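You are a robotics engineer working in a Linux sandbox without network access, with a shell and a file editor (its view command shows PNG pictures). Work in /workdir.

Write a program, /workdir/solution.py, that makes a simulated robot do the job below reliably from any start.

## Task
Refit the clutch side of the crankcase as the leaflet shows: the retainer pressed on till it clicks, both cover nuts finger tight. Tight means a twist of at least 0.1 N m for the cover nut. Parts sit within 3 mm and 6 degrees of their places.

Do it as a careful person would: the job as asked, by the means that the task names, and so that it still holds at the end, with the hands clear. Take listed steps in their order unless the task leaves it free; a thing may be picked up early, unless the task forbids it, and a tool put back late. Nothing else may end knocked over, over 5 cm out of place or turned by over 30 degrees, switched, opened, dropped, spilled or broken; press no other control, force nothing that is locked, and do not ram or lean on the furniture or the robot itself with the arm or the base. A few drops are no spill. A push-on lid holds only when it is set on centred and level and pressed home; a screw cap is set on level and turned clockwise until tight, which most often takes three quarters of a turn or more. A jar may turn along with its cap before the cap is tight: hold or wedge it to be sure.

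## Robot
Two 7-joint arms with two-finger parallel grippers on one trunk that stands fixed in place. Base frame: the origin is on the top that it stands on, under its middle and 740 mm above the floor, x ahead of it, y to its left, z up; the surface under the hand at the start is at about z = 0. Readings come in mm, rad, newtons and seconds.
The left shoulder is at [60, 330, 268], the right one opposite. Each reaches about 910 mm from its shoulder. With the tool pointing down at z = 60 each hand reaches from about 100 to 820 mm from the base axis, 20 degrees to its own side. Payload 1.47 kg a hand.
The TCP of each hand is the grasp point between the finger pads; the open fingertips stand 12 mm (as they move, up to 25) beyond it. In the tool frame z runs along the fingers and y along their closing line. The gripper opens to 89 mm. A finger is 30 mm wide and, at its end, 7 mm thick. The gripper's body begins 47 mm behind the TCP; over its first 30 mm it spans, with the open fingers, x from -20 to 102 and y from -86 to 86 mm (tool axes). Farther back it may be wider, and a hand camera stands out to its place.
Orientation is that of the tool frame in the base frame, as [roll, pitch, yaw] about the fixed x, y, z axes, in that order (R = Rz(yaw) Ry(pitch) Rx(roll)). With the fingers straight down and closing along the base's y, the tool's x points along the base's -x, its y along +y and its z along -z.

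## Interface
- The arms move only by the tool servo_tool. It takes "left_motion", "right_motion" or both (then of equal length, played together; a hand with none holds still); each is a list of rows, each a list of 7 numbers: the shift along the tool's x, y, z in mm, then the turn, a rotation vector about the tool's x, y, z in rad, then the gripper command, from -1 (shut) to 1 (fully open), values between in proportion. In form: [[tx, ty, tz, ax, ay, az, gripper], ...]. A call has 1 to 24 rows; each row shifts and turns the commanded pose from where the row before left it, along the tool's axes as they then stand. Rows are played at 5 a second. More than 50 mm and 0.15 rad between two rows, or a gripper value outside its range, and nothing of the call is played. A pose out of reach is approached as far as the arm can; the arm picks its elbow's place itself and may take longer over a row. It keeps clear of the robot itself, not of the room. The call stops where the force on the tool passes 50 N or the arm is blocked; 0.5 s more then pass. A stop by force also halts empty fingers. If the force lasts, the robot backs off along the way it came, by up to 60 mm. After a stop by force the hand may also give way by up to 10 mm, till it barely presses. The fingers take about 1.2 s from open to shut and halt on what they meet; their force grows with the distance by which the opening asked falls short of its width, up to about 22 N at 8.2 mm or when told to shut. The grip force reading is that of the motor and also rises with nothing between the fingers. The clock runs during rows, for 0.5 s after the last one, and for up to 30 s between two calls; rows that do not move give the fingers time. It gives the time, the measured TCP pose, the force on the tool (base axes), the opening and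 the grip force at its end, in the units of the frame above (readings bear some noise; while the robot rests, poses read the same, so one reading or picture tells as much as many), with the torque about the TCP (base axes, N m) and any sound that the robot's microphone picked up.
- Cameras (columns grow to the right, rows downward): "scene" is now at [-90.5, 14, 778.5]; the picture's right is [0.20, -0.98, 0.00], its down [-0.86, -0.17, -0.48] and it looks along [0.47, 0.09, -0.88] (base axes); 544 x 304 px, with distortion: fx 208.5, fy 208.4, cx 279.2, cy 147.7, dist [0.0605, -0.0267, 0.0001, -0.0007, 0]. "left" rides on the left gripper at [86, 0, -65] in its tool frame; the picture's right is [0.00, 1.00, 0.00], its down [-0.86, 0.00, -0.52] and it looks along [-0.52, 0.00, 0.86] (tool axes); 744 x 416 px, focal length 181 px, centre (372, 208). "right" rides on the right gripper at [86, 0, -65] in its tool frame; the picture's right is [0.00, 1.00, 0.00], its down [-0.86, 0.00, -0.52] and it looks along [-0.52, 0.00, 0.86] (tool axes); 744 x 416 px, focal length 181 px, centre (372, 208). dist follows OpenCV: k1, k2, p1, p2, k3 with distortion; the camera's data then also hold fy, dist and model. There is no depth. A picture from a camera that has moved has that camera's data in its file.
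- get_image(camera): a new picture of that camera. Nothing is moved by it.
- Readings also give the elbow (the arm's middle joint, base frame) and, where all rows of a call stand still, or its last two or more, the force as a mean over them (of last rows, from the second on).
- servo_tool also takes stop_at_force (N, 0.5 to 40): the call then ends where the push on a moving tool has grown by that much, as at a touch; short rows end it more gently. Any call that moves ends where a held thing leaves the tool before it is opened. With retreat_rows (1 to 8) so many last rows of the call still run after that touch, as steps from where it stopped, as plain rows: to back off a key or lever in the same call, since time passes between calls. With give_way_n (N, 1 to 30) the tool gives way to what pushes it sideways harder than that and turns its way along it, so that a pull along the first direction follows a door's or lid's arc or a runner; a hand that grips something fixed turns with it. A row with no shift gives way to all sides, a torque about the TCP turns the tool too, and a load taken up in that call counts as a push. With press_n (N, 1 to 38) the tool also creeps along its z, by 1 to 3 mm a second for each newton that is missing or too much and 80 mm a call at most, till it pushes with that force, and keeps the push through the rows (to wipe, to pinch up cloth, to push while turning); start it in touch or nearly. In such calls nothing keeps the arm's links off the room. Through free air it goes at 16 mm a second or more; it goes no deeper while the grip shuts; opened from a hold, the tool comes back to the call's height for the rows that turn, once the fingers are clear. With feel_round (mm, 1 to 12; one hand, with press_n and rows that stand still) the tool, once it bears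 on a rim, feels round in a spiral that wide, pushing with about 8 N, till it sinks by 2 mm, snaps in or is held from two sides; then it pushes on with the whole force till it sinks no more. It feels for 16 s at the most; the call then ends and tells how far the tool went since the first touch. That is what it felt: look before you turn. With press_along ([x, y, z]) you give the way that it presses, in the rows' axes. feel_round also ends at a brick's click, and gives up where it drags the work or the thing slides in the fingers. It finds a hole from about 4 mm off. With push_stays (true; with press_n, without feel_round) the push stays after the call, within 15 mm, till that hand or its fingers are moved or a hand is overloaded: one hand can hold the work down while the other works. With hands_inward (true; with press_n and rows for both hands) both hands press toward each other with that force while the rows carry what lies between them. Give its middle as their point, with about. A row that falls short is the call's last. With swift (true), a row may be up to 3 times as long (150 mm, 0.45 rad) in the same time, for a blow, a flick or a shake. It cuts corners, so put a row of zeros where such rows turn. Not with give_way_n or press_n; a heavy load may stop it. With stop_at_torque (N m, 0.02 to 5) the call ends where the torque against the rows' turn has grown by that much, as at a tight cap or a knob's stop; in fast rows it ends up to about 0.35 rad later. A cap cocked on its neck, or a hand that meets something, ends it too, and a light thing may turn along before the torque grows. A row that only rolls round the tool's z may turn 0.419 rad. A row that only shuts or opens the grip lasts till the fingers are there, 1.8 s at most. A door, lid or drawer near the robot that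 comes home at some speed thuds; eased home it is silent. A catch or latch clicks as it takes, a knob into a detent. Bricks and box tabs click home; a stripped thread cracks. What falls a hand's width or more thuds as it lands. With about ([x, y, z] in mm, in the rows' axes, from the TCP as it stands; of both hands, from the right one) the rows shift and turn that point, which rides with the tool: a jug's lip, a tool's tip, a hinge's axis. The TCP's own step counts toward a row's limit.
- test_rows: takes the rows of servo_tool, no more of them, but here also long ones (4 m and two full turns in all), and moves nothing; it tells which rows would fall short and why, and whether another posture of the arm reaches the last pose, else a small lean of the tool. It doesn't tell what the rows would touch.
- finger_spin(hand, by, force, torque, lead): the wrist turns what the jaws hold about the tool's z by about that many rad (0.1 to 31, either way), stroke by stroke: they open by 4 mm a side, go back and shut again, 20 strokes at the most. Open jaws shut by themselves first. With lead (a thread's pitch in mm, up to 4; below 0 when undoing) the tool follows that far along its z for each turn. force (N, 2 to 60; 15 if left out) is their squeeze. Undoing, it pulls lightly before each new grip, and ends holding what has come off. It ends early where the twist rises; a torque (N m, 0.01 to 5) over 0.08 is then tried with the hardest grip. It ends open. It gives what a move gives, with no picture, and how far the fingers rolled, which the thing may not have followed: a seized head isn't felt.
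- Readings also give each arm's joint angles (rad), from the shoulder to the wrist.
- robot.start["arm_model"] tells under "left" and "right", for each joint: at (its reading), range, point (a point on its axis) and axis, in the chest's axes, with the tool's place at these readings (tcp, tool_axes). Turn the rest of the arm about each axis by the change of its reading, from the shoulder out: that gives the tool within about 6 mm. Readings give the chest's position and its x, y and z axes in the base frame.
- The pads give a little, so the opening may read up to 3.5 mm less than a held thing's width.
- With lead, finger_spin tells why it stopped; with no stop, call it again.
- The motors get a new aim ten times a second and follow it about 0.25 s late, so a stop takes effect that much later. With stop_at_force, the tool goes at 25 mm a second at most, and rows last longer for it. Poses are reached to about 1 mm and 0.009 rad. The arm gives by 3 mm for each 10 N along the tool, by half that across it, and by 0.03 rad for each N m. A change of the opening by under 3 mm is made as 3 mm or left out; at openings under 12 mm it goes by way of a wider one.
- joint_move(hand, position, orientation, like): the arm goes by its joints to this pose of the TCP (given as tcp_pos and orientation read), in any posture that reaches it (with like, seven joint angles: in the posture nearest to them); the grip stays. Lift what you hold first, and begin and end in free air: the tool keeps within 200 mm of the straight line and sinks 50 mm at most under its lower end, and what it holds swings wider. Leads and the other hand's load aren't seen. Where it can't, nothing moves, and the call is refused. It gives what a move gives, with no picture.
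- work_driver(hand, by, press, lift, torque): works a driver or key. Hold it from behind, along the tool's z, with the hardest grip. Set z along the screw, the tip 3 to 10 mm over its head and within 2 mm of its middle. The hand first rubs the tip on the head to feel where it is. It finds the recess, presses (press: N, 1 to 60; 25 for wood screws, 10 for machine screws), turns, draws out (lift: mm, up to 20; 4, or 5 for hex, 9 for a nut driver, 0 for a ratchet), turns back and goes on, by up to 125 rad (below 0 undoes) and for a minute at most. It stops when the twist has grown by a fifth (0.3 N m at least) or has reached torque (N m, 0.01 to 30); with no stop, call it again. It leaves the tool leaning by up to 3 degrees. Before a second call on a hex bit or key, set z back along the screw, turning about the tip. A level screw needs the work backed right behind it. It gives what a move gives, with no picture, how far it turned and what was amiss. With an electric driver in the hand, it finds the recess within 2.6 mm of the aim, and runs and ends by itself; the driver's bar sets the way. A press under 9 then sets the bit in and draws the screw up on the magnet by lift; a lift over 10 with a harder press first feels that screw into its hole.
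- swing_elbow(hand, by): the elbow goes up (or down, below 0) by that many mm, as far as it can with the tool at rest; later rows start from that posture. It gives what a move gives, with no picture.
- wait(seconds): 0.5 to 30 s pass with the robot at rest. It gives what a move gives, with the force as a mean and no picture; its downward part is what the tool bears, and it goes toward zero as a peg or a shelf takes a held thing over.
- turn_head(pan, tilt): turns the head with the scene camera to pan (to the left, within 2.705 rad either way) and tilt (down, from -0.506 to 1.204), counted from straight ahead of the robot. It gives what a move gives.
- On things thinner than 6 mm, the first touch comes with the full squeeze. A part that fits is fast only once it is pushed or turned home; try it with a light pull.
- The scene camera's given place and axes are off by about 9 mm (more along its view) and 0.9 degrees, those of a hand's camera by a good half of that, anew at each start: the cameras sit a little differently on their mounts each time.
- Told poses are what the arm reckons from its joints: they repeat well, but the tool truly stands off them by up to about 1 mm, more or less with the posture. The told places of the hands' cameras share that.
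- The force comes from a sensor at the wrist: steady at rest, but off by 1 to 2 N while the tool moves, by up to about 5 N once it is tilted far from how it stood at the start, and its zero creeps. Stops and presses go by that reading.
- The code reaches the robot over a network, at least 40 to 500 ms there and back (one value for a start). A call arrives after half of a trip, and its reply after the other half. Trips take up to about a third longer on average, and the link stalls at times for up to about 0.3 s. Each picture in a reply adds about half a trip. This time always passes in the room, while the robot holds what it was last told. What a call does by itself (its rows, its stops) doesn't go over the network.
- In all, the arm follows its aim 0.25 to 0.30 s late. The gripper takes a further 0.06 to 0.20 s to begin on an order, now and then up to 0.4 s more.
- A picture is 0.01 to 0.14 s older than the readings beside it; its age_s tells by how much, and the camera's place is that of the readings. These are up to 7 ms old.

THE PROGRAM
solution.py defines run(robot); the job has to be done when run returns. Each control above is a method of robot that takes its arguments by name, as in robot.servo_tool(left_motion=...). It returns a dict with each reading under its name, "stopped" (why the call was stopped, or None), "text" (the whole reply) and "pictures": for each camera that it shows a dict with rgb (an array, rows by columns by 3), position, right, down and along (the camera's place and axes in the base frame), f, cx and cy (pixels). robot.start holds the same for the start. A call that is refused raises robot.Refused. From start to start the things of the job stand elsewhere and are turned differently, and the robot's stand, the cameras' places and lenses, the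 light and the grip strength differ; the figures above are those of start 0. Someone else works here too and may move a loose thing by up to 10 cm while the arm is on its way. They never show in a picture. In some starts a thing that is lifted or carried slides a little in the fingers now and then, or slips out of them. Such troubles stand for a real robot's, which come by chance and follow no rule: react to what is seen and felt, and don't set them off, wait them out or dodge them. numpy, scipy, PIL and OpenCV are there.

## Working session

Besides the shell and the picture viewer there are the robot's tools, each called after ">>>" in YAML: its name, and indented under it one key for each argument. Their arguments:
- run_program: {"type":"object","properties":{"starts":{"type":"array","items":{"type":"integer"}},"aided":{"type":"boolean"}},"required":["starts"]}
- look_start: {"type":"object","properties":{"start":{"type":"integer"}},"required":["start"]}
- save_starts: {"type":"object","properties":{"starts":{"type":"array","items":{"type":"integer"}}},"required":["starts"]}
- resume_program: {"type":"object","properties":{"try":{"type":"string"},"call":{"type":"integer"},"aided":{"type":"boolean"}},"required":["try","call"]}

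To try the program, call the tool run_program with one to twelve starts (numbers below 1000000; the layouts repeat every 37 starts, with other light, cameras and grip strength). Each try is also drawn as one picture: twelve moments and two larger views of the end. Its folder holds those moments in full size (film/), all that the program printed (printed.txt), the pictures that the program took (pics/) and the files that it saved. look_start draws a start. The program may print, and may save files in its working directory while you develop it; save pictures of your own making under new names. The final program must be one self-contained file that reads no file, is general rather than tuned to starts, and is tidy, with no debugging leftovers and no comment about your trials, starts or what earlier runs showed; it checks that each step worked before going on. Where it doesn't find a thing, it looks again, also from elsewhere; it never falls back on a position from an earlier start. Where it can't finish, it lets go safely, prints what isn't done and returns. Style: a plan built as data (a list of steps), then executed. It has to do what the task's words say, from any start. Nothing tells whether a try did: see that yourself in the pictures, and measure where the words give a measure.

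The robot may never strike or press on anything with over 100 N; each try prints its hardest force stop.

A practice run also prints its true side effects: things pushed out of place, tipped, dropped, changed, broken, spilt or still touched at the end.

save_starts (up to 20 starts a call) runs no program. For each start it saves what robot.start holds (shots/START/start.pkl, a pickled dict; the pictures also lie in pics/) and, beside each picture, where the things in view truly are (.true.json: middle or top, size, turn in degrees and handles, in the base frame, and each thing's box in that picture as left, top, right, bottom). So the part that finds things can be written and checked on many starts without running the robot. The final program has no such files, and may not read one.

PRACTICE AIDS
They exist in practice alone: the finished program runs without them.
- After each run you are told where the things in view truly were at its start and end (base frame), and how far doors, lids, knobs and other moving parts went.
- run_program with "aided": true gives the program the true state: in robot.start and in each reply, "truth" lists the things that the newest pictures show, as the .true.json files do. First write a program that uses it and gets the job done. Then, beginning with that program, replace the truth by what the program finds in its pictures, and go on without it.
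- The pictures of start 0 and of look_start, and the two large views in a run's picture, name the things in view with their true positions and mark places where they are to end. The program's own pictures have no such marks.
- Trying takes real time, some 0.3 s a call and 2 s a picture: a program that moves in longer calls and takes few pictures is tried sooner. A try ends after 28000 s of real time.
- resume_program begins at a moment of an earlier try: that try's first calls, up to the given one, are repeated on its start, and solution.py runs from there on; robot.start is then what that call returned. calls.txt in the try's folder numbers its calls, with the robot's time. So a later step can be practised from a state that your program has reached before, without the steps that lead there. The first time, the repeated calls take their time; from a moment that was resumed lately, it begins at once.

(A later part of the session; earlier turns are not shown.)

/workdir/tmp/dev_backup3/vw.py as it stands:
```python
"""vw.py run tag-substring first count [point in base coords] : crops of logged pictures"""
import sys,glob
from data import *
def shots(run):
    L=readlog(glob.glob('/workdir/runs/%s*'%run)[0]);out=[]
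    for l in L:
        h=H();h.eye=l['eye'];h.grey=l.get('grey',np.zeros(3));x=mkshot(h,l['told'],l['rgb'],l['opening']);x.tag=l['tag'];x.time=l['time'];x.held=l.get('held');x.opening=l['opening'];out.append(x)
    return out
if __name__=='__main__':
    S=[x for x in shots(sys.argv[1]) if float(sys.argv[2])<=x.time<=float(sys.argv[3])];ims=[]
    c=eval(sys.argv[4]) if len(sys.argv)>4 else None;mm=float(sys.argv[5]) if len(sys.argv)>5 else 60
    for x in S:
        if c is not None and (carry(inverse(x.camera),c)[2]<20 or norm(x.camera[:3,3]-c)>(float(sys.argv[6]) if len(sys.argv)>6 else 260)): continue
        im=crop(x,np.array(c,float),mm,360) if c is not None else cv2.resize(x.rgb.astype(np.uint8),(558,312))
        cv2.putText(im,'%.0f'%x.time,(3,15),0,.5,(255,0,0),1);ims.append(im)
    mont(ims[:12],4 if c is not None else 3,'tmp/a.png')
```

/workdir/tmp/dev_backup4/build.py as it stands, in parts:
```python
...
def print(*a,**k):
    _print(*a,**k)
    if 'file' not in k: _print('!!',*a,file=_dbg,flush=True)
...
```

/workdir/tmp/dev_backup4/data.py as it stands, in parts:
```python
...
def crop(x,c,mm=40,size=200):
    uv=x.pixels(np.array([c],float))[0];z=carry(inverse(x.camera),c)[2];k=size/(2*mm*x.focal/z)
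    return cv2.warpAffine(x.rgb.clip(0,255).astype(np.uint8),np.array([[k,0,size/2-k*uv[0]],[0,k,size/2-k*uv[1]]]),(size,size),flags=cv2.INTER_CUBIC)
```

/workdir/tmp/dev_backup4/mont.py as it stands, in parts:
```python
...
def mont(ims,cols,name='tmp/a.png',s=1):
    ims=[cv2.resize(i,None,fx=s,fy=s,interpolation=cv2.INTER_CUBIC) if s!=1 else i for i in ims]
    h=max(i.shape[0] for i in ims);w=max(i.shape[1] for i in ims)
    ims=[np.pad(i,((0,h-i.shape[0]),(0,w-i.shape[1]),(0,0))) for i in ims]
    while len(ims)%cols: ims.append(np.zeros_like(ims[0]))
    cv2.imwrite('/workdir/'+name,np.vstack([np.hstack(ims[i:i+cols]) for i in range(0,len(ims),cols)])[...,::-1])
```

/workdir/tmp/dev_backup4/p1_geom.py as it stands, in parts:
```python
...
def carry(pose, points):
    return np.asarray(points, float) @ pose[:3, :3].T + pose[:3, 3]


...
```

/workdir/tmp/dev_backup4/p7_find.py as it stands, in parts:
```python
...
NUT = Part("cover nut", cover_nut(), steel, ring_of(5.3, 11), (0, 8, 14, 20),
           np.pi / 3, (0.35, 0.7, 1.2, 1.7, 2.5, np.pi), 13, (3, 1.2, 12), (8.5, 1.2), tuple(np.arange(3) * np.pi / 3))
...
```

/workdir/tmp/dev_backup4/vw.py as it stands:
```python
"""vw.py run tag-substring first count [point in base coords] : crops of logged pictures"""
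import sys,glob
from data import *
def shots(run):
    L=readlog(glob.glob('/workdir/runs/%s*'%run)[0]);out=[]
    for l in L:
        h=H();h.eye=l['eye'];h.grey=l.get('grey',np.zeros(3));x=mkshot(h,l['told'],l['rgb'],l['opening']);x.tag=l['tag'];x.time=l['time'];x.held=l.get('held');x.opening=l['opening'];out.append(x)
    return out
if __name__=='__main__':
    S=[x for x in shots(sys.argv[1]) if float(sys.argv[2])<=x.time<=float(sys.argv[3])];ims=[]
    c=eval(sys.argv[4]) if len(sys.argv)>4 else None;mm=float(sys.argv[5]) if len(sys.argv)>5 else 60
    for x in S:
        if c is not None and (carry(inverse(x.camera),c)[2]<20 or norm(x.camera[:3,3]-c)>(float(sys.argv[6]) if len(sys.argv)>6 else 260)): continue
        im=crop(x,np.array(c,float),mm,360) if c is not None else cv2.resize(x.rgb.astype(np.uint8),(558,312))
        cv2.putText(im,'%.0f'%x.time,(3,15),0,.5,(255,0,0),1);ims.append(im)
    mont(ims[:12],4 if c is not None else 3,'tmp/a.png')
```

View /workdir/runs/031_start91/film.png

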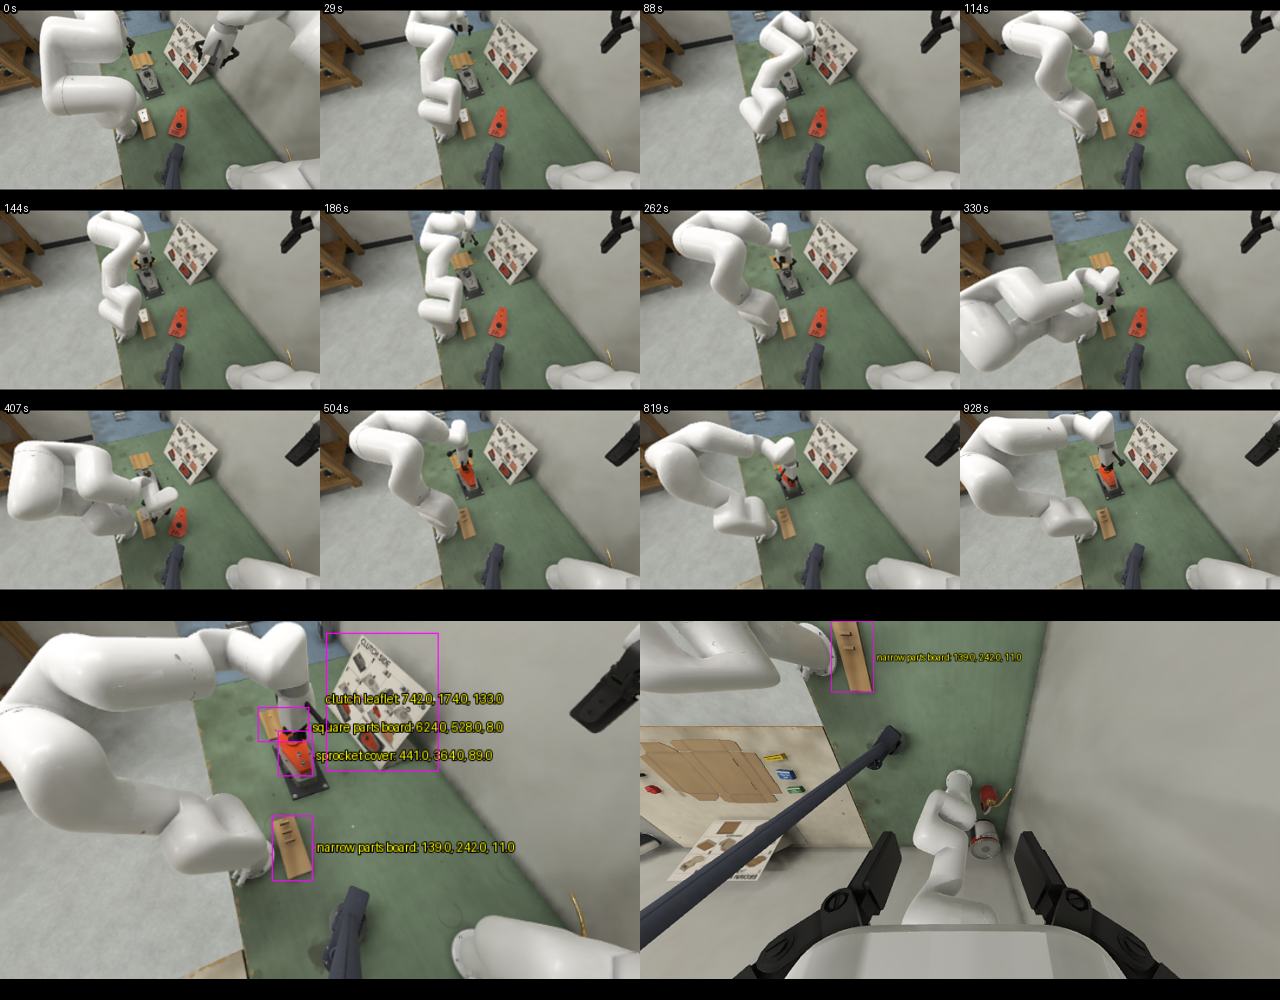

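```bash
cd /workdir; sed -n '/STEP first cover/,$p' runs/031_start66/debug.txt | grep -v "spin\|raise" | cut -c1-210 | head -60; echo; grep -B6 -A6 '^!! cover' runs/031_start248/debug.txt | cut -c1-220; grep -c "raise elbow" runs/031_start248/debug.txt;  grep "elbow at" runs/031_start248/debug.txt
```

```text
STEP first cover nut tight 508
!! first cover nut tight: stopped in row 23 (left hand): the arm was blocked (arm near the robot's body); the commanded pose is now the measured one
STEP first cover nut tight 517
  inspect cover nut 0.45 0.49 [ 398.  -166.    -3.3] tilt 0.0 yaw -175.8
  inspect cover nut 0.43 0.31 [ 398.9 -166.3   -0.1] tilt 0.0 yaw -177.0
  test_rows [104.38  -1.62  31.11   1.92  -0.26   0.7 ] [ 1.89 -0.66 -0.4   2.99 -0.25  1.09  0.21] left hand would fall short: row 12, 13, 14, 15, 16, 17, 18, 19, 20, 21, 22, 23 (row 12: the arm would meet the
  test_rows [105.51  -1.49  32.22   0.75  -0.44  -0.41] [ 1.89 -0.66 -0.4   2.99 -0.25  1.09  0.21] left hand would fall short: row 10 (row 10: the arm would meet the robot's body; short by 6.0 mm and 0.087 rad
  test_rows [111.    -1.45  29.44  -2.44  -0.68  -0.58] [ 1.89 -0.66 -0.4   2.99 -0.25  1.09  0.21] left hand would fall short: row 22, 23 (row 22: the arm would meet the robot's body; short by 8.0 mm and 0.192
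  test_rows [103.32  -1.59  33.04  -1.25  -0.19   0.57] [ 1.89 -0.66 -0.4   2.99 -0.25  1.09  0.21] left hand would fall short: row 19, 20, 21, 22, 23 (row 19: the arm would meet the robot's body; short by 8.0 
  test_rows [107.29  -1.69  27.76   1.99  -0.43   0.96] [ 1.89 -0.66 -0.4   2.99 -0.25  1.09  0.21] left hand would fall short: row 19, 20, 21, 22, 23 (row 19: the arm would meet the robot's body; short by 14.0
  test_rows [114.2   -1.43  27.76  -2.46  -0.81  -0.66] [ 1.89 -0.66 -0.4   2.99 -0.25  1.09  0.21] left hand would fall short: row 22, 23 (row 22: the arm would meet the robot's body; short by 2.0 mm and 0.052
  grip cost 13.85 lean -0.45 tool [ 404.7 -162.5   32.4] tilt 154.2 yaw 33.0 held [ 7.87  0.   32.31] open 27.0 later inf
  again [-0.51  0.27  0.  ] 0.48
  shut 12.9 [ 0.1   0.05 -0.06] [ 0.2 -0.3 -0.1]
  again [0.42 1.08 0.  ] 0.11
  held [ 7.02 -0.36 32.86]
  set down [136.3 132.3   0.3] tilt 0.4 yaw -44.8 stopped in row 13 (left hand): the force on the tool changed by as much as was asked; the commanded pose now lies on the row's line, as far along as the tool go
  inspect cover nut 0.52 0.52 [135.6 133.4  -0.5] tilt 0.0 yaw 131.5
  inspect cover nut 0.59 0.58 [135.4 133.5   0.2] tilt 0.0 yaw 131.2
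  grip cost 0.60 lean -0.00 tool [135.4 133.5  28.2] tilt 180.0 yaw 101.2 held [ 0.    0.   27.96] open 27.0 later 0.0
  again [0.33 0.74 0.  ] 0.57
  shut 13.3 [-0.81 -0.36  0.08] [ 0.3  0.1 -0.3]
  again [-0.64  1.1   0.  ] 0.47
  held [-0.71 -0.46 28.22]
  hover slid [-0.24 -0.03 -0.  ] [0.   0.   0.02] 0.15 case [0.06 0.02 0.  ] 0.56 open 13.3
  lowered [ 69.6   0.5 103.5] tilt 0.3 yaw 165.0 True
  check [69.8 -0.2 95. ] tilt 0.0 yaw 16.3 0.54 proud -0.4 8.4
STEP second cover nut tight 796
  inspect cover nut 0.65 0.65 [ 469.6 -128.7    1.7] tilt 0.0 yaw 130.8
  no route
  no route
  no route
  no route
  no route
  inspect cover nut 0.56 0.42 [ 468.5 -129.5   -0.3] tilt 0.0 yaw -168.4
  grip cost 11.37 lean -0.45 tool [ 469.6 -129.9   31.7] tilt 154.2 yaw -18.4 held [12.87  0.   29.31] open 27.0 later inf
  again [1.15 0.41 0.  ] 0.33
  shut 13.3 [ 0.01 -0.2   0.02] [ 0.2 -0.2 -0.4]
  again [0.79 0.43 0.  ] 0.28
  held [12.03 -0.15 29.21]
  set down [135.8 132.   -0.4] tilt 0.3 yaw 16.0 stopped in row 12 (left hand): the force on the tool changed by as much as was asked; the commanded pose now lies on the row's line, as far along as the tool got
  inspect cover nut 0.53 0.53 [134.6 133.   -0.3] tilt 0.0 yaw 135.0
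  inspect cover nut 0.61 0.61 [134.2 133.2   0.8] tilt 0.0 yaw 132.7
  grip cost 0.60 lean -0.00 tool [134.2 133.2  28.7] tilt 180.0 yaw 102.7 held [ 0.    0.   27.96] open 27.0 later 0.0
  again [0.5 0.5 0. ] 0.55
  shut 13.3 [-0.11 -0.39 -0.51] [ 0.1  0.2 -0.4]
  again [0.16 0.85 0.  ] 0.51
  held [-0.7  -0.49 27.59]
  hover slid [-0.36  0.   -0.  ] [ 0.    0.   -0.37] 0.16 case [ 0.22 -0.14  0.  ] 0.58 open 13.3
  lowered [109.7   0.2 103.1] tilt 0.2 yaw 165.2 True
  check [110.4   0.8  95. ] tilt 0.0 yaw 30.2 0.53 proud -0.4 9.1
END 1072 mem 322 cpu 86
!! All is fitted and checked.

  raised [ 0.94 -0.59  0.01  2.94 -0.39  1.1   1.77] 18.169696283662574
  raise elbow [ 0.94 -0.61 -0.05  2.93 -0.38  1.12  1.63] 13.848291188893143
  raised [ 0.94 -0.61 -0.05  2.93 -0.38  1.12  1.63] 14.627514814517724
  raise elbow [ 0.94 -0.62 -0.09  2.92 -0.38  1.14  1.51] 12.358123467823646
  raised [ 0.94 -0.62 -0.09  2.92 -0.38  1.14  1.51] 11.864812869121579
  elbow at the wall 3.277999099806493 -0.345000907597921
!! cover on the studs: the arm could not get there
STEP cover on the studs 610
  bad posture
  bad posture
  bad posture
  raise elbow [ 0.98 -0.72 -0.38  2.76 -0.32  1.36  0.78] -13.566468628931432
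  raised [ 0.82 -0.69 -0.23  2.77 -0.24  1.33  0.69] -9.40691123985522
21
  elbow at the wall 3.277999099806493 -0.345000907597921
```

```bash
cd /workdir; sed -n '80,161p' runs/031_start145/debug.txt | sed 's/ \[[^]]*\] \(left\|right\) hand would fall short: row/ \1/; s/the arm would meet//' | cut -c1-150 | awk 'NR<45'
```

```text
  test_rows [629.65   1.4   36.77  -1.61   0.08  -0.01] right 17, 18, 19, 20, 21, 22, 23 (row 17:  the other arm; short by 18.0 mm and 0.087 rad; no c
  test_rows [629.56   1.4   37.76  -1.61   0.08  -0.01] right 17, 18, 19, 20, 21, 22, 23 (row 17:  the other arm; short by 18.0 mm and 0.087 rad; no c
  grip cost 11.33 lean -0.45 tool [  90.5 -104.5   31. ] tilt 154.2 yaw -1.5 held [12.44  0.   28.44] open 30.0 later inf
  test_rows [119.37  -0.4   39.98  -2.39  -0.27   0.29] left 23 (row 23:  the robot's body; short by 46.0 mm and 0.0 rad; no clear posture reaches the
  test_rows [131.19  -0.67  31.02  -2.24  -0.28  -0.35] left 22, 23 (row 22:  the robot's body; short by 3.0 mm and 0.0 rad; no clear posture reaches 
  test_rows [129.83  -0.72  31.38   1.48   0.06   0.6 ] left 18, 19, 20, 21, 22, 23 (row 18:  the robot's body; short by 38.0 mm and 0.0 rad; no clear
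  test_rows [129.83  -0.72  31.38  -1.66   0.06   0.6 ] left 19, 20, 21, 22, 23 (row 19:  the robot's body; short by 21.0 mm and 0.157 rad; no clear p
  test_rows [128.43  -0.71  31.38   1.21   0.21   0.56] left 18, 19, 20, 21, 22, 23 (row 18:  the robot's body; short by 44.0 mm and 0.0 rad; no clear
  test_rows [129.49  -0.75  31.     1.51   0.04   0.75] left 18, 19, 20, 21, 22, 23 (row 18:  the robot's body; short by 45.0 mm and 0.0 rad; no clear
  test_rows [126.93  -0.75  31.     1.25   0.24   0.71] left 18, 19, 20, 21, 22, 23 (row 18:  the robot's body; short by 55.0 mm and 0.0 rad; no clear
  test_rows [129.78  -0.72  32.21  -1.66   0.05   0.6 ] left 19, 20, 21, 22, 23 (row 19:  the robot's body; short by 21.0 mm and 0.175 rad; no clear p
  test_rows [132.09  -0.75  31.     1.77  -0.15   0.73] left 22, 23 (row 22:  the robot's body; short by 33.0 mm and 0.0 rad; no clear posture reaches
  test_rows [129.3   -0.79  29.84   1.55   0.02   0.9 ] left 18, 19, 20, 21, 22, 23 (row 18:  the robot's body; short by 54.0 mm and 0.0 rad; no clear
  test_rows [126.71  -0.75  31.73   1.25   0.24   0.71] left 18, 19, 20, 21, 22, 23 (row 18:  the robot's body; short by 54.0 mm and 0.0 rad; no clear
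  test_rows [129.73  -0.73  33.03   1.49   0.05   0.6 ] left 18, 19, 20, 21, 22, 23 (row 18:  the robot's body; short by 38.0 mm and 0.0 rad; no clear
  test_rows [129.73  -0.73  33.03  -1.66   0.05   0.6 ] left 19, 20, 21, 22, 23 (row 19:  the robot's body; short by 21.0 mm and 0.175 rad; no clear p
  test_rows [132.23  -0.75  31.73   1.78  -0.15   0.73] left 22, 23 (row 22:  the robot's body; short by 32.0 mm and 0.0 rad; no clear posture reaches
  test_rows [131.47  -0.72  33.03  -1.39  -0.1    0.59] left 20, 21, 22, 23 (row 20:  the robot's body; short by 37.0 mm and 0.0 rad; no clear posture
  test_rows [128.03  -0.72  33.03  -1.92   0.21   0.56] left 19, 20, 21, 22, 23 (row 19:  the robot's body; short by 21.0 mm and 0.175 rad; no clear p
  test_rows [130.8   -0.69  33.72   1.72  -0.06   0.45] left 18, 19, 20, 21, 22, 23 (row 18:  the robot's body; short by 17.0 mm and 0.0 rad; no clear
  test_rows [113.69  -0.68  31.02  -2.23  -0.27  -0.36] left 20, 21, 22, 23 (row 20:  the robot's body; short by 22.0 mm and 0.0 rad; no clear posture
  test_rows [113.92  -0.69  31.02  -0.64  -0.36   0.27] left 23 (row 23:  the robot's body; short by 65.0 mm and 0.0 rad; another posture of the arm r
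  test_rows [113.71  -0.7   31.02  -0.9   -0.28   0.35] left 18, 20, 21, 22, 23 (row 18:  the robot's body; short by 19.0 mm and 0.035 rad; no clear p
  test_rows [113.71  -0.7   31.02   2.24  -0.28   0.35] left 18, 19, 20, 21, 22, 23 (row 18:  the robot's body; short by 38.0 mm and 0.0 rad; no clear
  test_rows [115.25  -0.73  31.38  -1.13  -0.26   0.54] left 18, 19, 20, 21, 22, 23 (row 18:  the robot's body; short by 4.0 mm and 0.017 rad; no clea
  test_rows [116.46  -0.73  31.38  -0.87  -0.39   0.46] left 20, 21, 22, 23 (row 20:  the robot's body; short by 40.0 mm and 0.0 rad; no clear posture
  test_rows [114.27  -0.7   31.92  -0.64  -0.36   0.27] left 23 (row 23:  the robot's body; short by 63.0 mm and 0.0 rad; another posture of the arm r
  test_rows [115.25  -0.73  31.38   2.02  -0.26   0.54] left 17, 18, 19, 20, 21, 22, 23 (row 17:  the robot's body; short by 10.0 mm and 0.017 rad; no
  test_rows [113.88  -0.74  31.38  -1.38  -0.11   0.59] left 18, 19, 20, 21, 22, 23 (row 18:  the robot's body; short by 15.0 mm and 0.122 rad; no cle
  test_rows [113.88  -0.74  31.38   1.76  -0.11   0.59] left 17, 18, 19, 20, 21, 22, 23 (row 17:  the robot's body; short by 10.0 mm and 0.017 rad; no
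  test_rows [113.96  -0.68  31.92  -2.23  -0.28  -0.36] left 20, 21, 22, 23 (row 20:  the robot's body; short by 21.0 mm and 0.0 rad; no clear posture
  test_rows [113.98  -0.7   31.92  -0.9   -0.28   0.35] left 18, 20, 21, 22, 23 (row 18:  the robot's body; short by 17.0 mm and 0.035 rad; no clear p
  test_rows [116.46  -0.73  31.38   2.27  -0.39   0.46] left 19, 20, 21, 22, 23 (row 19:  the robot's body; short by 6.0 mm and 0.0 rad; no clear post
  test_rows [113.43  -0.68  31.02  -1.97  -0.17  -0.42] left 18, 19, 20, 21, 22, 23 (row 18:  the robot's body; short by 5.0 mm and 0.052 rad; no clea
  test_rows [113.62  -0.7   31.92  -1.16  -0.18   0.41] left 18, 19, 20, 21, 22, 23 (row 18:  the robot's body; short by 8.0 mm and 0.07 rad; no clear
  test_rows [114.79  -0.77  31.     1.8   -0.17   0.73] left 17, 18, 19, 20, 21, 22, 23 (row 17:  the robot's body; short by 10.0 mm and 0.017 rad; no
  test_rows [117.24  -0.77  31.     2.05  -0.35   0.67] left 18, 19, 20, 21, 22, 23 (row 18:  the robot's body; short by 56.0 mm and 0.0 rad; no clear
  test_rows [115.49  -0.74  32.21  -1.12  -0.26   0.54] left 19, 20, 21, 22, 23 (row 19:  the robot's body; short by 41.0 mm and 0.105 rad; no clear p
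  test_rows [113.98  -0.74  32.21  -1.38  -0.11   0.59] left 18, 19, 20, 21, 22, 23 (row 18:  the robot's body; short by 15.0 mm and 0.122 rad; no cle
  test_rows [113.62  -0.7   31.92   1.98  -0.18   0.41] left 18, 19, 20, 21, 22, 23 (row 18:  the robot's body; short by 57.0 mm and 0.0 rad; no clear
  test_rows [116.82  -0.73  32.21  -0.87  -0.39   0.46] left 20, 21, 22, 23 (row 20:  the robot's body; short by 38.0 mm and 0.0 rad; no clear posture
  test_rows [116.82  -0.73  32.21   2.27  -0.39   0.46] left 19, 20, 21, 22, 23 (row 19:  the robot's body; short by 5.0 mm and 0.0 rad; no clear post
  test_rows [116.75  -0.65  32.21  -2.26  -0.38  -0.46] left 21, 22, 23 (row 21:  the robot's body; short by 73.0 mm and 0.0 rad; no clear posture rea
  test_rows [114.62  -0.7   32.82  -0.64  -0.36   0.27] left 23 (row 23:  the robot's body; short by 61.0 mm and 0.0 rad; another posture of the arm r
```

```bash
cd /workdir; python - <<'EOF'
import glob,re,collections
H=collections.defaultdict(list);C=collections.defaultdict(list);A=collections.defaultdict(list);I=collections.defaultdict(list)
for d in sorted(glob.glob('runs/02[37]_*')+glob.glob('runs/031_*')):
    st=None;prev=''
    for l in open(d+'/debug.txt'):
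        if l.startswith('STEP'): st=' '.join(l.split()[1:3])
        m=re.search(r'hover slid \[.*?\] \[.*?\] (-?[\d.]+) case',l)
        if m: H[st].append(float(m.group(1)))
        m=re.search(r'check \[.*?\] tilt \S+ yaw \S+ (-?[\d.]+) proud (\S+)',l)
        if m: C[st].append((float(m.group(1)),float(m.group(2))))
        m=re.search(r'again \[.*?\] (-?[\d.]+)',l)
        if m and 'shut' not in prev: A[st].append(float(m.group(1)))
        prev=l
for k in H:
    print(k.ljust(16),'hover',sorted(H[k])[:5],'check',sorted(c[0] for c in C[k])[:3],'proud',min(c[1] for c in C[k]),max(c[1] for c in C[k]),'again',sorted(A[k])[:4])
EOF
```

```text
needle bearing   hover [0.24, 0.31, 0.32, 0.36, 0.37] check [0.28, 0.28, 0.28] proud -2.2 -0.5 again [0.01, 0.43, 0.44, 0.46]
clutch drum      hover [0.2, 0.22, 0.33, 0.33, 0.33] check [0.5, 0.5, 0.52] proud -1.3 0.1 again [0.29, 0.35, 0.37, 0.43]
rim sprocket     hover [0.51, 0.52, 0.52, 0.53, 0.54] check [0.49, 0.52, 0.53] proud -1.8 -0.2 again [0.36, 0.36, 0.49, 0.5]
retainer pressed hover [0.36, 0.41, 0.44, 0.46, 0.47] check [0.42, 0.46, 0.48] proud -1.9 -0.3 again [0.32, 0.35, 0.36, 0.4]
side plate       hover [0.57, 0.57, 0.59, 0.6, 0.6] check [0.41, 0.43, 0.44] proud -1.1 0.2 again [0.75, 0.75, 0.76, 0.8]
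cover on         hover [0.28, 0.3, 0.62, 0.65, 0.66] check [0.62, 0.63, 0.65] proud -1.1 -0.0 again [-0.02, 0.67, 0.67, 0.68]
first cover      hover [0.14, 0.15, 0.18, 0.19, 0.19] check [0.54, 0.57, 0.57] proud -1.3 0.3 again [0.01, 0.46, 0.47, 0.48]
second cover     hover [0.14, 0.16, 0.16, 0.17, 0.17] check [0.53, 0.53, 0.55] proud -1.2 0.1 again [0.32, 0.33, 0.51, 0.52]
```

```bash
cd /workdir; export OMP_NUM_THREADS=1; cat > dev/t_hover.py <<'EOF'
import sys,glob
from vw import *
from p7_find import *
ims=[]
for run in ('031_start66','031_start45','031_start48','031_start72'):
    S=[x for x in shots(run) if 'cover nut' in x.tag and x.held is not None and x.tool[2,3]>110]
    for x in S[:2]:
        pose=x.tool@x.held
        im=crop(x,carry(pose,NUT.middle),22,300)
        ims.append(im)
mont(ims,4,'tmp/a.png')
EOF
PYTHONPATH=dev python dev/t_hover.py; cat dev/p1_geom.py | sed -n 60,172p
```

```text
def norm(vector):
    return np.linalg.norm(vector, axis=-1)


def polygon(radius, sides, at=(0, 0), phase=0.0):
    angle = phase + np.arange(sides) * 2 * np.pi / sides
    return np.c_[np.cos(angle), np.sin(angle)] * radius + at


def rectangle(x0, x1, y0, y1):
    return np.array([(x1, y0), (x1, y1), (x0, y1), (x0, y0)], float)


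def mirrored(half):
    """A counter-clockwise outline from its corners at y > 0, given by falling x."""
    return np.array(list(half) + [(x, -y) for x, y in reversed(half)], float)


# ---------------------------------------------------------------- shapes

class Shape:
    """The edges that a camera sees of a thing, and the convex solids that hide them."""

    def __init__(self, pitch):
        self.pitch = pitch
        self.edges = np.zeros((0, 7))        # point, tangent, shade
        self.flanks = np.zeros((0, 4))       # point on a round solid's axis, radius
        self.solids = []                     # outline, foot, top
        self._faces = None

    def _add(self, points, tangents, z, dark):
        rows = np.zeros((len(points), 7))
        rows[:, :2], rows[:, 2], rows[:, 3:5], rows[:, 6] = points, z, tangents, dark
        self.edges = np.vstack([self.edges, rows])
        return self

    def line(self, a, b, z, dark=0, gap=0.0):
        a, b = np.asarray(a, float), np.asarray(b, float)
        length = norm(b - a)
        if length <= 2 * gap:
            return self
        count = max(1, round((length - 2 * gap) / self.pitch))
        along = gap + (np.arange(count) + 0.5) / count * (length - 2 * gap)
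        return self._add(a + np.outer(along, b - a) / length, (b - a) / length, z, dark)

    def outline(self, corners, z, dark=0, gap=0.0):
        for a, b in zip(corners, np.roll(corners, -1, axis=0)):
            self.line(a, b, z, dark, gap)
        return self

    def circle(self, radius, z, at=(0, 0), dark=0, count=None, arc=(0, 2 * np.pi)):
        count = count or max(8, round((arc[1] - arc[0]) * radius / self.pitch))
        angle = arc[0] + (np.arange(count) + 0.5) / count * (arc[1] - arc[0])
        out = np.c_[np.cos(angle), np.sin(angle)]
        return self._add(out * radius + at, out[:, ::-1] * (-1, 1), z, dark)

    def post(self, at, foot, top):
        count = round((top - foot) / self.pitch)
        heights = foot + (np.arange(count) + 0.5) / count * (top - foot)
        self.edges = np.vstack([self.edges, [(*at, z, 0, 0, 1, 0) for z in heights]])
        return self

    def block(self, corners, foot, top):
        self.solids.append((np.asarray(corners, float), foot, top))
        return self

    def rod(self, radius, foot, top, at=(0, 0), flanks=True, solid=True):
        count = round((top - foot) / self.pitch) if flanks else 0
        rows = [(*at, foot + (k + 0.5) / count * (top - foot), radius) for k in range(count)]
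        self.flanks = np.vstack([self.flanks, np.reshape(rows, (-1, 4))])
        return self.block(polygon(radius, 16, at), foot, top) if solid else self

    def faces(self):
        """Per solid: the outward normals of its faces, and their distances from the origin."""
        if self._faces is None:
            most = max(len(corners) for corners, _, _ in self.solids) + 2
            self._faces = np.zeros((len(self.solids), most, 4))
            for faces, (corners, foot, top) in zip(self._faces, self.solids):
                side = np.roll(corners, -1, axis=0) - corners
                out = side[:, ::-1] * (1, -1) / norm(side)[:, None]
                faces[:] = (0, 0, 1, top)
                faces[:len(out) + 1] = np.r_[np.c_[out, 0 * out[:, 0], (out * corners).sum(1)], [(0, 0, -1, -foot)]]
        return self._faces[..., :3], self._faces[..., 3]

    def hides(self, points, eye, skin=0.3):
        """Which of the points a solid hides from the eye; all in the shape's frame."""
        out, limit = self.faces()
        heights = out @ points.T
        rate = (out @ eye)[..., None] - heights
        when = (limit[..., None] - skin - heights) / np.where(np.abs(rate) < 1e-9, 1e-9, rate)
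        return (np.where(rate <= -1e-9, when, 0).max(1) < np.where(rate > -1e-9, when, 1).min(1)).any(0)

    def seen_from(self, eye):
        """The edges that show from the eye, with the flanks of the round solids."""
        rows = [self.edges]
        toward = eye[:2] - self.flanks[:, :2]
        across = np.c_[-toward[:, 1], toward[:, 0]] / (norm(toward)[:, None] + 1e-9)
        steep = norm(toward) < 0.2 * np.abs(eye[2] - self.flanks[:, 2])
        for side in (1, -1):
            flank = np.zeros((len(toward), 7))
            flank[:, :3], flank[:, 5] = self.flanks[:, :3], 1
            flank[:, :2] += side * across * self.flanks[:, 3:]
            rows.append(flank[~steep])
        rows = np.vstack(rows)
        return rows[self.shows(rows, eye)]

    def shows(self, rows, eye):
        side_in_view = np.cross(eye - rows[:, :3], rows[:, 3:6])[:, 2] > 0
        return ~self.hides(rows[:, :3], eye) & ~(side_in_view & (np.abs(rows[:, 6]) == 2))

    def corners(self):
        return np.vstack([np.c_[corners, np.full(len(corners), z)]
                          for corners, foot, top in self.solids for z in (foot, top)])Traceback (most recent call last):
  File "/workdir/dev/t_hover.py", line 2, in <module>
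    from vw import *
  File "/workdir/dev/vw.py", line 3, in <module>
    from data import *
  File "/workdir/dev/data.py", line 2, in <module>
    from lg import *
  File "/workdir/dev/lg.py", line 3, in <module>
    from p3_vision import *
  File "/workdir/dev/p3_vision.py", line 1, in <module>
    from p2_shapes import *
  File "/workdir/dev/p2_shapes.py", line 1, in <module>
    from p1_geom import *
  File "/workdir/dev/p1_geom.py", line 6, in <module>
    import cv2
ModuleNotFoundError: No module named 'cv2'
```

View /workdir/tmp/a.png

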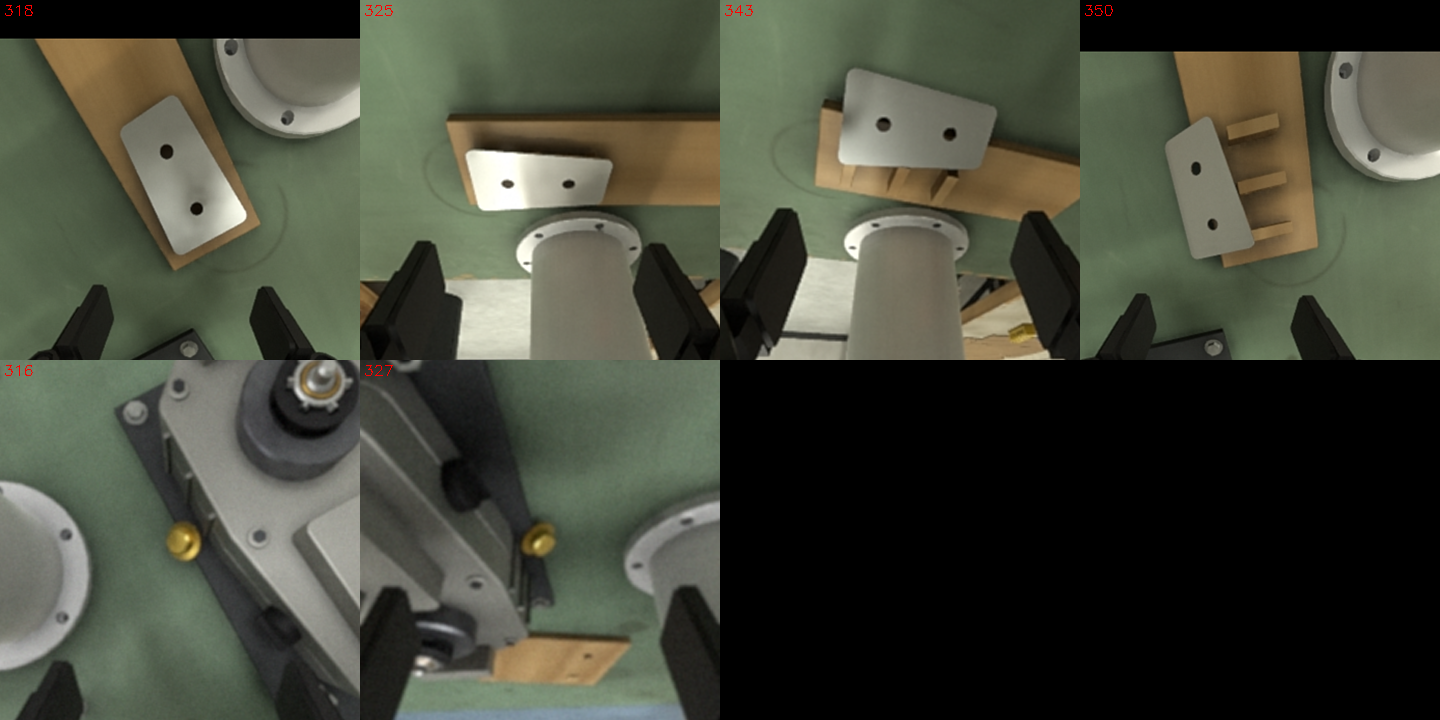

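```bash
cd /workdir; cat dev/p3_vision.py
```

```text
from p2_shapes import *
#---
# ---------------------------------------------------------------- pictures

MOUNT = frame((86.1, 0, -64.8), Rotation.from_euler("xyz", (-0.5436, 0, np.pi / 2)).as_matrix())


def tip_reach(opening):
    """How far the fingertips stand beyond the TCP at this opening."""
    return float(np.sqrt(55.0 ** 2 - (opening / 2 - 8.5) ** 2) - 29.6)


def gripper_shape(opening):
    """Fingers, links and body in the tool's frame, as far as the camera sees them."""
    shape, tip, half = Shape(1), tip_reach(opening), opening / 2
    for side in (1, -1):
        for wide, outer, back, front in ((15, 7, 17, 0), (15, 12, 38, 17), (16, 20, 50, 38), (16, 36, 80, 50)):
            y = sorted((side * (half - 0.5), side * (half + outer)))
            shape.block([(wide, y[0]), (wide, y[1]), (-wide, y[1]), (-wide, y[0])], tip - back, tip - front + 0.5)
    return shape.block(mirrored([(20, 60), (-20, 60)]), -150, -44)


class Shot:
    """A hand camera's picture. `hand.eye` corrects the camera's told place on its mount."""

    def __init__(self, hand, picture, opening):
        self.hand, self.focal = hand, picture["f"]
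        self.centre = np.array([picture["cx"], picture["cy"]]) - 0.5
        axes = np.array([picture["right"], picture["down"], picture["along"]]).T
        self.told = frame(picture["position"], Rotation.from_matrix(axes).as_matrix())
        self.tool = self.told @ inverse(MOUNT)
        self.rgb = np.asarray(picture["rgb"], np.float32)
        self.size = np.array(self.rgb.shape[1::-1])
        self.gripper = gripper_shape(opening)
        self.screens = []                    # shapes, with their poses, that may be in the way

    @property
    def camera(self):
        return self.told @ self.hand.eye

    def pixels(self, points, camera=None):
        local = carry(inverse(self.camera if camera is None else camera), points)
        return local[..., :2] / np.maximum(local[..., 2:], 1.0) * self.focal + self.centre

    def tints(self, points):
        """Green against red, green against blue and brightness, as logarithms, less `hand.grey`."""
        pixels = self.pixels(points)
        light = np.log(sample(self.rgb, pixels.reshape(len(pixels), -1, 2)).reshape(points.shape) + 12)
        return light @ np.array([(-1, 0, 1 / 3), (1, 1, 1 / 3), (0, -1, 1 / 3)], np.float32) - self.hand.grey

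    def open_to(self, points, of=None):
        """Which points (of some shape) are in the picture with nothing else in front of them."""
        pixels, eye = self.pixels(points), self.camera[:3, 3]
        free = ((pixels > 3) & (pixels < self.size - 4)).all(-1)
        for shape, pose in [(self.gripper, self.tool)] + self.screens:
            if shape is not of:
                into = inverse(pose)
                free[free] = ~shape.hides(carry(into, points[free]), carry(into, eye))
        return free

    def edges(self, shape, pose):
        """The edges in view: points in the shape's frame, inward normals in the picture, shades."""
        rows = shape.seen_from(carry(inverse(pose), self.camera[:3, 3]))
        rows = rows[self.open_to(carry(pose, rows[:, :3]), shape)]
        along = self.pixels(carry(pose, rows[:, :3] + 0.1 * rows[:, 3:6])) - self.pixels(carry(pose, rows[:, :3]))
        along /= norm(along)[:, None] + 1e-9
        from_above = (self.camera[:3, 3] - carry(pose, rows[:, :3])) @ pose[:3, 2] > 0
        return rows[:, :3], along[:, ::-1] * (1, -1), np.sign(rows[:, 6]) * from_above

    @lru_cache(maxsize=9)
    def field(self, blur):
        """Per pixel: the direction of the edge there (as a double angle) and the way to the light."""
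        smooth = cv2.GaussianBlur(np.sqrt(self.rgb + 8) * 20, (0, 0), 0.6 + 0.2 * blur)
        gx, gy = cv2.Sobel(smooth, -1, 1, 0) / 8, cv2.Sobel(smooth, -1, 0, 1) / 8
        xx, yy, xy = (gx * gx).mean(2), (gy * gy).mean(2), (gx * gy).mean(2)
        power = xx + yy + 16
        field = np.dstack([(xx - yy) / power, 2 * xy / power, gx.mean(2) / power ** 0.5, gy.mean(2) / power ** 0.5])
        return cv2.GaussianBlur(field, (0, 0), blur) if blur else field

    def nearest_edges(self, pixels, normals, shades, span):
        """Offset along each normal to the best edge within `span` pixels, and its strength."""
        steps = np.arange(-span - 1.5, span + 1.6, 0.5)
        line = pixels[:, None] + steps[:, None] * normals[:, None]
        aside = (normals[:, ::-1] * (-0.7, 0.7))[:, None]
        profile = sum(sample(self.rgb, line + k * aside, cv2.INTER_CUBIC) for k in (-1, 0, 1)) / 3
        slope, steps = profile[:, 2:] - profile[:, :-2], steps[1:-1]
        size = np.sqrt((slope ** 2).mean(2))
        wrong = shades[:, None] * slope.mean(2) > 0.5 * size
        peaks = (size[:, 1:-1] >= size[:, 2:]) & (size[:, 1:-1] > size[:, :-2]) & ~wrong[:, 1:-1]
        merit = peaks * size[:, 1:-1] * np.exp(-(steps[1:-1] / span) ** 2)
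        best, row = merit.argmax(1) + 1, np.arange(len(pixels))
        before, peak, after = (size[row, best + k] for k in (-1, 0, 1))
        offset = steps[best] + 0.25 * (before - after) / np.minimum(before - 2 * peak + after, -1e-6)
        return np.clip(offset, -span - 1, span + 1), np.clip((peak - 3) / 14, 0, 1) * (merit.max(1) > 0)


def sample(image, pixels, how=cv2.INTER_LINEAR):
    return cv2.remap(image, np.asarray(pixels, np.float32), None, how)


def agreement(shape, pose, shots, shifts=((0, 0, 0),), blur=0):
    """For each shift of the pose, how well the shape's edges agree with the pictures (up to 1).
    Edges of all directions count alike, so that mere stripes agree with nothing."""
    total, count = np.zeros(len(shifts)), 0.1 * len(shape.edges)
    for shot in shots:
        points, normals, shades = shot.edges(shape, pose)
        if len(points):
            into = inverse(shot.camera)
            x, y, z = (np.float32(carry(into @ pose, points).T[:, None])
                       + np.float32(into[:3, :3] @ np.transpose(shifts))[..., None])
            scale, (cx, cy) = np.float32(shot.focal) / np.maximum(z, 1), np.float32(shot.centre)
            field = cv2.remap(shot.field(blur), x * scale + cx, y * scale + cy, cv2.INTER_LINEAR)
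            (nx, ny), lined = normals.T, np.where(shades != 0, 0.6, 1)[:, None]
            ways = np.c_[nx * nx - ny * ny, 2 * nx * ny]
            weights = np.exp(-1.6 * ways @ ways.mean(0))
            expected = np.c_[lined * ways, -0.4 * shades[:, None] * normals] * (weights / weights.mean())[:, None]
            total += field.reshape(len(shifts), -1) @ np.float32(expected.ravel())
            count += len(points)
    return total / count


def square_of_shifts(half, step):
    ticks = np.arange(-round(half / step), round(half / step) + 1) * step
    return np.array([(x, y, 0.0) for x in ticks for y in ticks])


def best_match(shape, poses, shots, shifts, blur, keep=1):
    """The poses that agree best with the pictures, each at its best shift."""
    found = []
    for pose in poses:
        scores = agreement(shape, pose, shots, shifts, blur)
        found.append((scores.max(), shifted(pose, shifts[scores.argmax()])))
    return sorted(found, key=lambda match: -match[0])[:keep]


def adjust(shape, shots, place, spread, spans):
    """Least squares on the edges. place(x) gives the shape's pose and the cameras' poses for
    the unknowns x, which are expected to be zero to within `spread`."""
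    spread = np.asarray(spread, float)
    free, x = np.flatnonzero(spread), np.zeros(len(spread))
    for span in spans:
        pose, cameras = place(x)
        targets = []
        for k, shot in enumerate(shots):
            points, normals, shades = shot.edges(shape, pose)
            if len(points):
                pixels = shot.pixels(carry(pose, points), cameras[k])
                offset, weight = shot.nearest_edges(pixels, normals, shades, span)
                targets.append((k, points, normals, (pixels * normals).sum(1) + offset, weight))
        if not targets:
            break

        def misses(x):
            pose, cameras = place(x)
            return np.concatenate([(shots[k].pixels(carry(pose, points), cameras[k]) * normals).sum(1) - aim
                                   for k, points, normals, aim, _ in targets])

        strength, miss = np.concatenate([target[4] for target in targets]), misses(x)
        slopes = np.array([misses(x + 0.01 * spread * (np.arange(len(x)) == k)) - miss for k in free]).T / 0.01
        step = np.zeros(len(free))
        for _ in range(3):
            weight = strength / (1 + ((miss + slopes @ step) / (0.3 * span)) ** 2)
            step = -np.linalg.solve(slopes.T @ (slopes * weight[:, None]) + np.eye(len(free)),
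                                    slopes.T @ (weight * miss) + x[free] / spread[free])
        x[free] += step * spread[free]
    return x


def refine(shape, pose, shots, spread, spans=(2.5, 2, 1.5, 1.5)):
    """The pose fitted to the pictures; `spread` bounds its shifts and turns in base axes."""
    cameras = [shot.camera for shot in shots]
    return nudged(pose, adjust(shape, shots, lambda x: (nudged(pose, x), cameras), spread, spans))


# ---------------------------------------------------------------- the crankcase

CASE = crankcase()
PAD_SLOT = Shape(2).block(PAD, 51, 69.3).outline(SLOT, 70.1, DARK, 0.5)


def top_view(shot, xs, ys, z):
    """The picture laid on the level z, and where it shows that level."""
    points = np.dstack(np.meshgrid(xs, ys, indexing="ij") + (np.full((len(xs), len(ys)), z),))
    pixels = shot.pixels(points)
    return sample(shot.rgb, pixels), ((pixels > 2) & (pixels < shot.size - 3)).all(-1)


def find_crankcase(shot):
    """Score and pose of the best match, tried at each dark disc on grey."""
    xs, ys = np.arange(-100, 900, 3.0), np.arange(-900, 900, 3.0)
    view, seen = top_view(shot, xs, ys, 58.0)
    light = np.log(view.mean(2) + 10)
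    grey = np.clip(1 - 3 * np.ptp(view, axis=2) / (view.max(2) + 10), 0, 1) * seen
    radius = 3 * np.hypot(*np.mgrid[-14:15, -14:15])
    disc, ring = ((a < radius) & (radius < b) for a, b in ((8, 24), (33, 43)))

    def mean(image, where):
        return cv2.filter2D(image, -1, where / where.sum())

    merit = (mean(light, ring) - mean(light, disc)) * mean(grey, ring) * mean(grey, disc)
    peaks = np.argwhere(merit == ndimage.maximum_filter(merit, 15))
    found = []
    for i, j in peaks[np.argsort(-merit[tuple(peaks.T)])[:5]]:
        poses = [frame((xs[i], ys[j], 0), UP * yaw) for yaw in np.radians(np.arange(0, 360, 4))]
        pose = best_match(CASE, poses, [shot], square_of_shifts(9, 3), 1.5)[0][1]
        pose = refine(CASE, pose, [shot], (10, 10, 5, 0, 0, 0.1), (3, 2, 1.5))
        found.append((agreement(CASE, pose, [shot])[0], pose))
    return max(found, key=lambda match: match[0])


def match_crankcase(shot, near):
    """The crankcase as this one picture has it, looked for around where it is expected."""
    poses = [nudged(near, np.r_[0, 0, z, 0, 0, turn]) for z in (-8, 0, 8) for turn in (-0.025, 0, 0.025)]
    pose = best_match(CASE, poses, [shot], square_of_shifts(27, 1.8), 1.0)[0][1]
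    return refine(CASE, pose, [shot], (10, 10, 8, 0.02, 0.02, 0.03), (4, 3, 2, 1.5))


def calibrate(hand, near, shots):
    """Fits the camera's place on its mount along with the crankcase, which stands on the bench."""
    near, corners = frame((*near[:2, 3], 0), UP * heading(near[:, 0])), CASE.corners()
    seen = [shot.pixels(carry(match_crankcase(shot, near), corners)) for shot in shots]
    bounds = np.r_[20, 20, 0, 0, 0, 0.05, np.repeat((6, 0.012), 3)]

    def misses(x):
        case, eye = nudged(near, x * bounds), frame(*(x * bounds)[6:].reshape(2, 3))
        off = [shot.pixels(carry(case, corners), shot.told @ eye) - aim for shot, aim in zip(shots, seen)]
        return np.r_[np.ravel(off) / 2, x]

    rough = optimize.least_squares(misses, np.zeros(12), loss="soft_l1").x * bounds

    def place(x):
        eye = frame(*(rough + x[:12])[6:].reshape(2, 3))
        return nudged(near, rough + x[:12]), [nudged(shot.told, slack) @ eye
                                              for shot, slack in zip(shots, x[12:].reshape(-1, 6))]

    hand.eye = frame(*rough[6:].reshape(2, 3))
    slack = np.tile(np.repeat((0.3, 0.001), 3), len(shots))
    fine = rough + adjust(CASE, shots, place, np.r_[bounds, slack], (3, 2, 1.5, 1.5))[:12]
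    hand.eye = frame(*fine[6:].reshape(2, 3))
    return nudged(near, fine)


# ---------------------------------------------------------------- the leaflet

PAGE_EDGES = Shape(8).block(PAGE, -4, 0).outline(PAGE, 0, LIGHT, 3)
ON_STAND = frame((0, 0, 4), (PAGE_LEAN, 0, 0))


def find_leaflet(case, shots):
    """Score and pose of the leaflet, which stands behind the crankcase and faces it."""
    poses = [case @ frame((x, y, 0), UP * yaw) @ ON_STAND for x in range(-320, 400, 80)
             for y in (160, 240, 320) for yaw in np.radians(np.arange(-21, 22, 3))]
    shifts = square_of_shifts(40, 8) @ case[:3, :3].T
    found = []
    for _, pose in best_match(PAGE_EDGES, poses, shots, shifts, 2.5, 4):
        pose = refine(PAGE_EDGES, pose, shots, (10, 10, 1, 0, 0, 0.05), (6, 4, 2))
        found.append((agreement(PAGE_EDGES, pose, shots, blur=1.0)[0], pose @ inverse(ON_STAND)))
    return max(found, key=lambda match: match[0])


# ---------------------------------------------------------------- the bench

def tints_at(points, shots):
    return np.vstack([shot.tints(points)[shot.open_to(points)] for shot in shots])


def bench_tint(case, shots):
    """The tint of the bench's green top, or None where too little of it is in view."""
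    tints = tints_at(carry(case, square_of_shifts(220, 11) * (1.8, 1.2, 0) + (50, 20, 0)), shots)
    if len(tints) < 400:
        return None
    greenest = np.median(tints[np.argsort(-tints[:, :2].min(1))[:len(tints) // 2]], 0)
    return np.median(tints[np.argsort(norm(tints[:, :2] - greenest[:2]))[:len(tints) // 2]], 0)


def grey_tint(case, shots):
    """The tint of the crankcase's grey deck, with the brightness of the bench."""
    deck = carry(case, [(x, y, 50) for x in range(-30, 31, 10) for y in (-42, -36, 36, 42)])
    return np.r_[np.median(tints_at(deck, shots), 0)[:2], bench_tint(case, shots)[2]]


def find_wall(case, shots):
    """A pose on the wall behind the crankcase, where the green of the bench ends."""
    ys = np.arange(200, 900, 5.0)
    points = carry(case, np.dstack(np.meshgrid(np.arange(-600, 800, 5.0), ys, [0.0])))
    green = np.zeros(points.shape[:2], bool)
    for shot in shots:
        tint = bench_tint(case, [shot])
        if tint is not None:
            alike = norm(shot.tints(points)[..., :2] - tint[:2]) < 0.09
            green |= ndimage.binary_opening(alike, np.ones((5, 9)))
    ends = green.sum(1) < 9
    return case @ frame((0, ys[ends.argmax() if ends.any() else -1], 0))
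```

```bash
cd /workdir; export OMP_NUM_THREADS=1; python dev/t_hover.py
```

```text
(no output)
```

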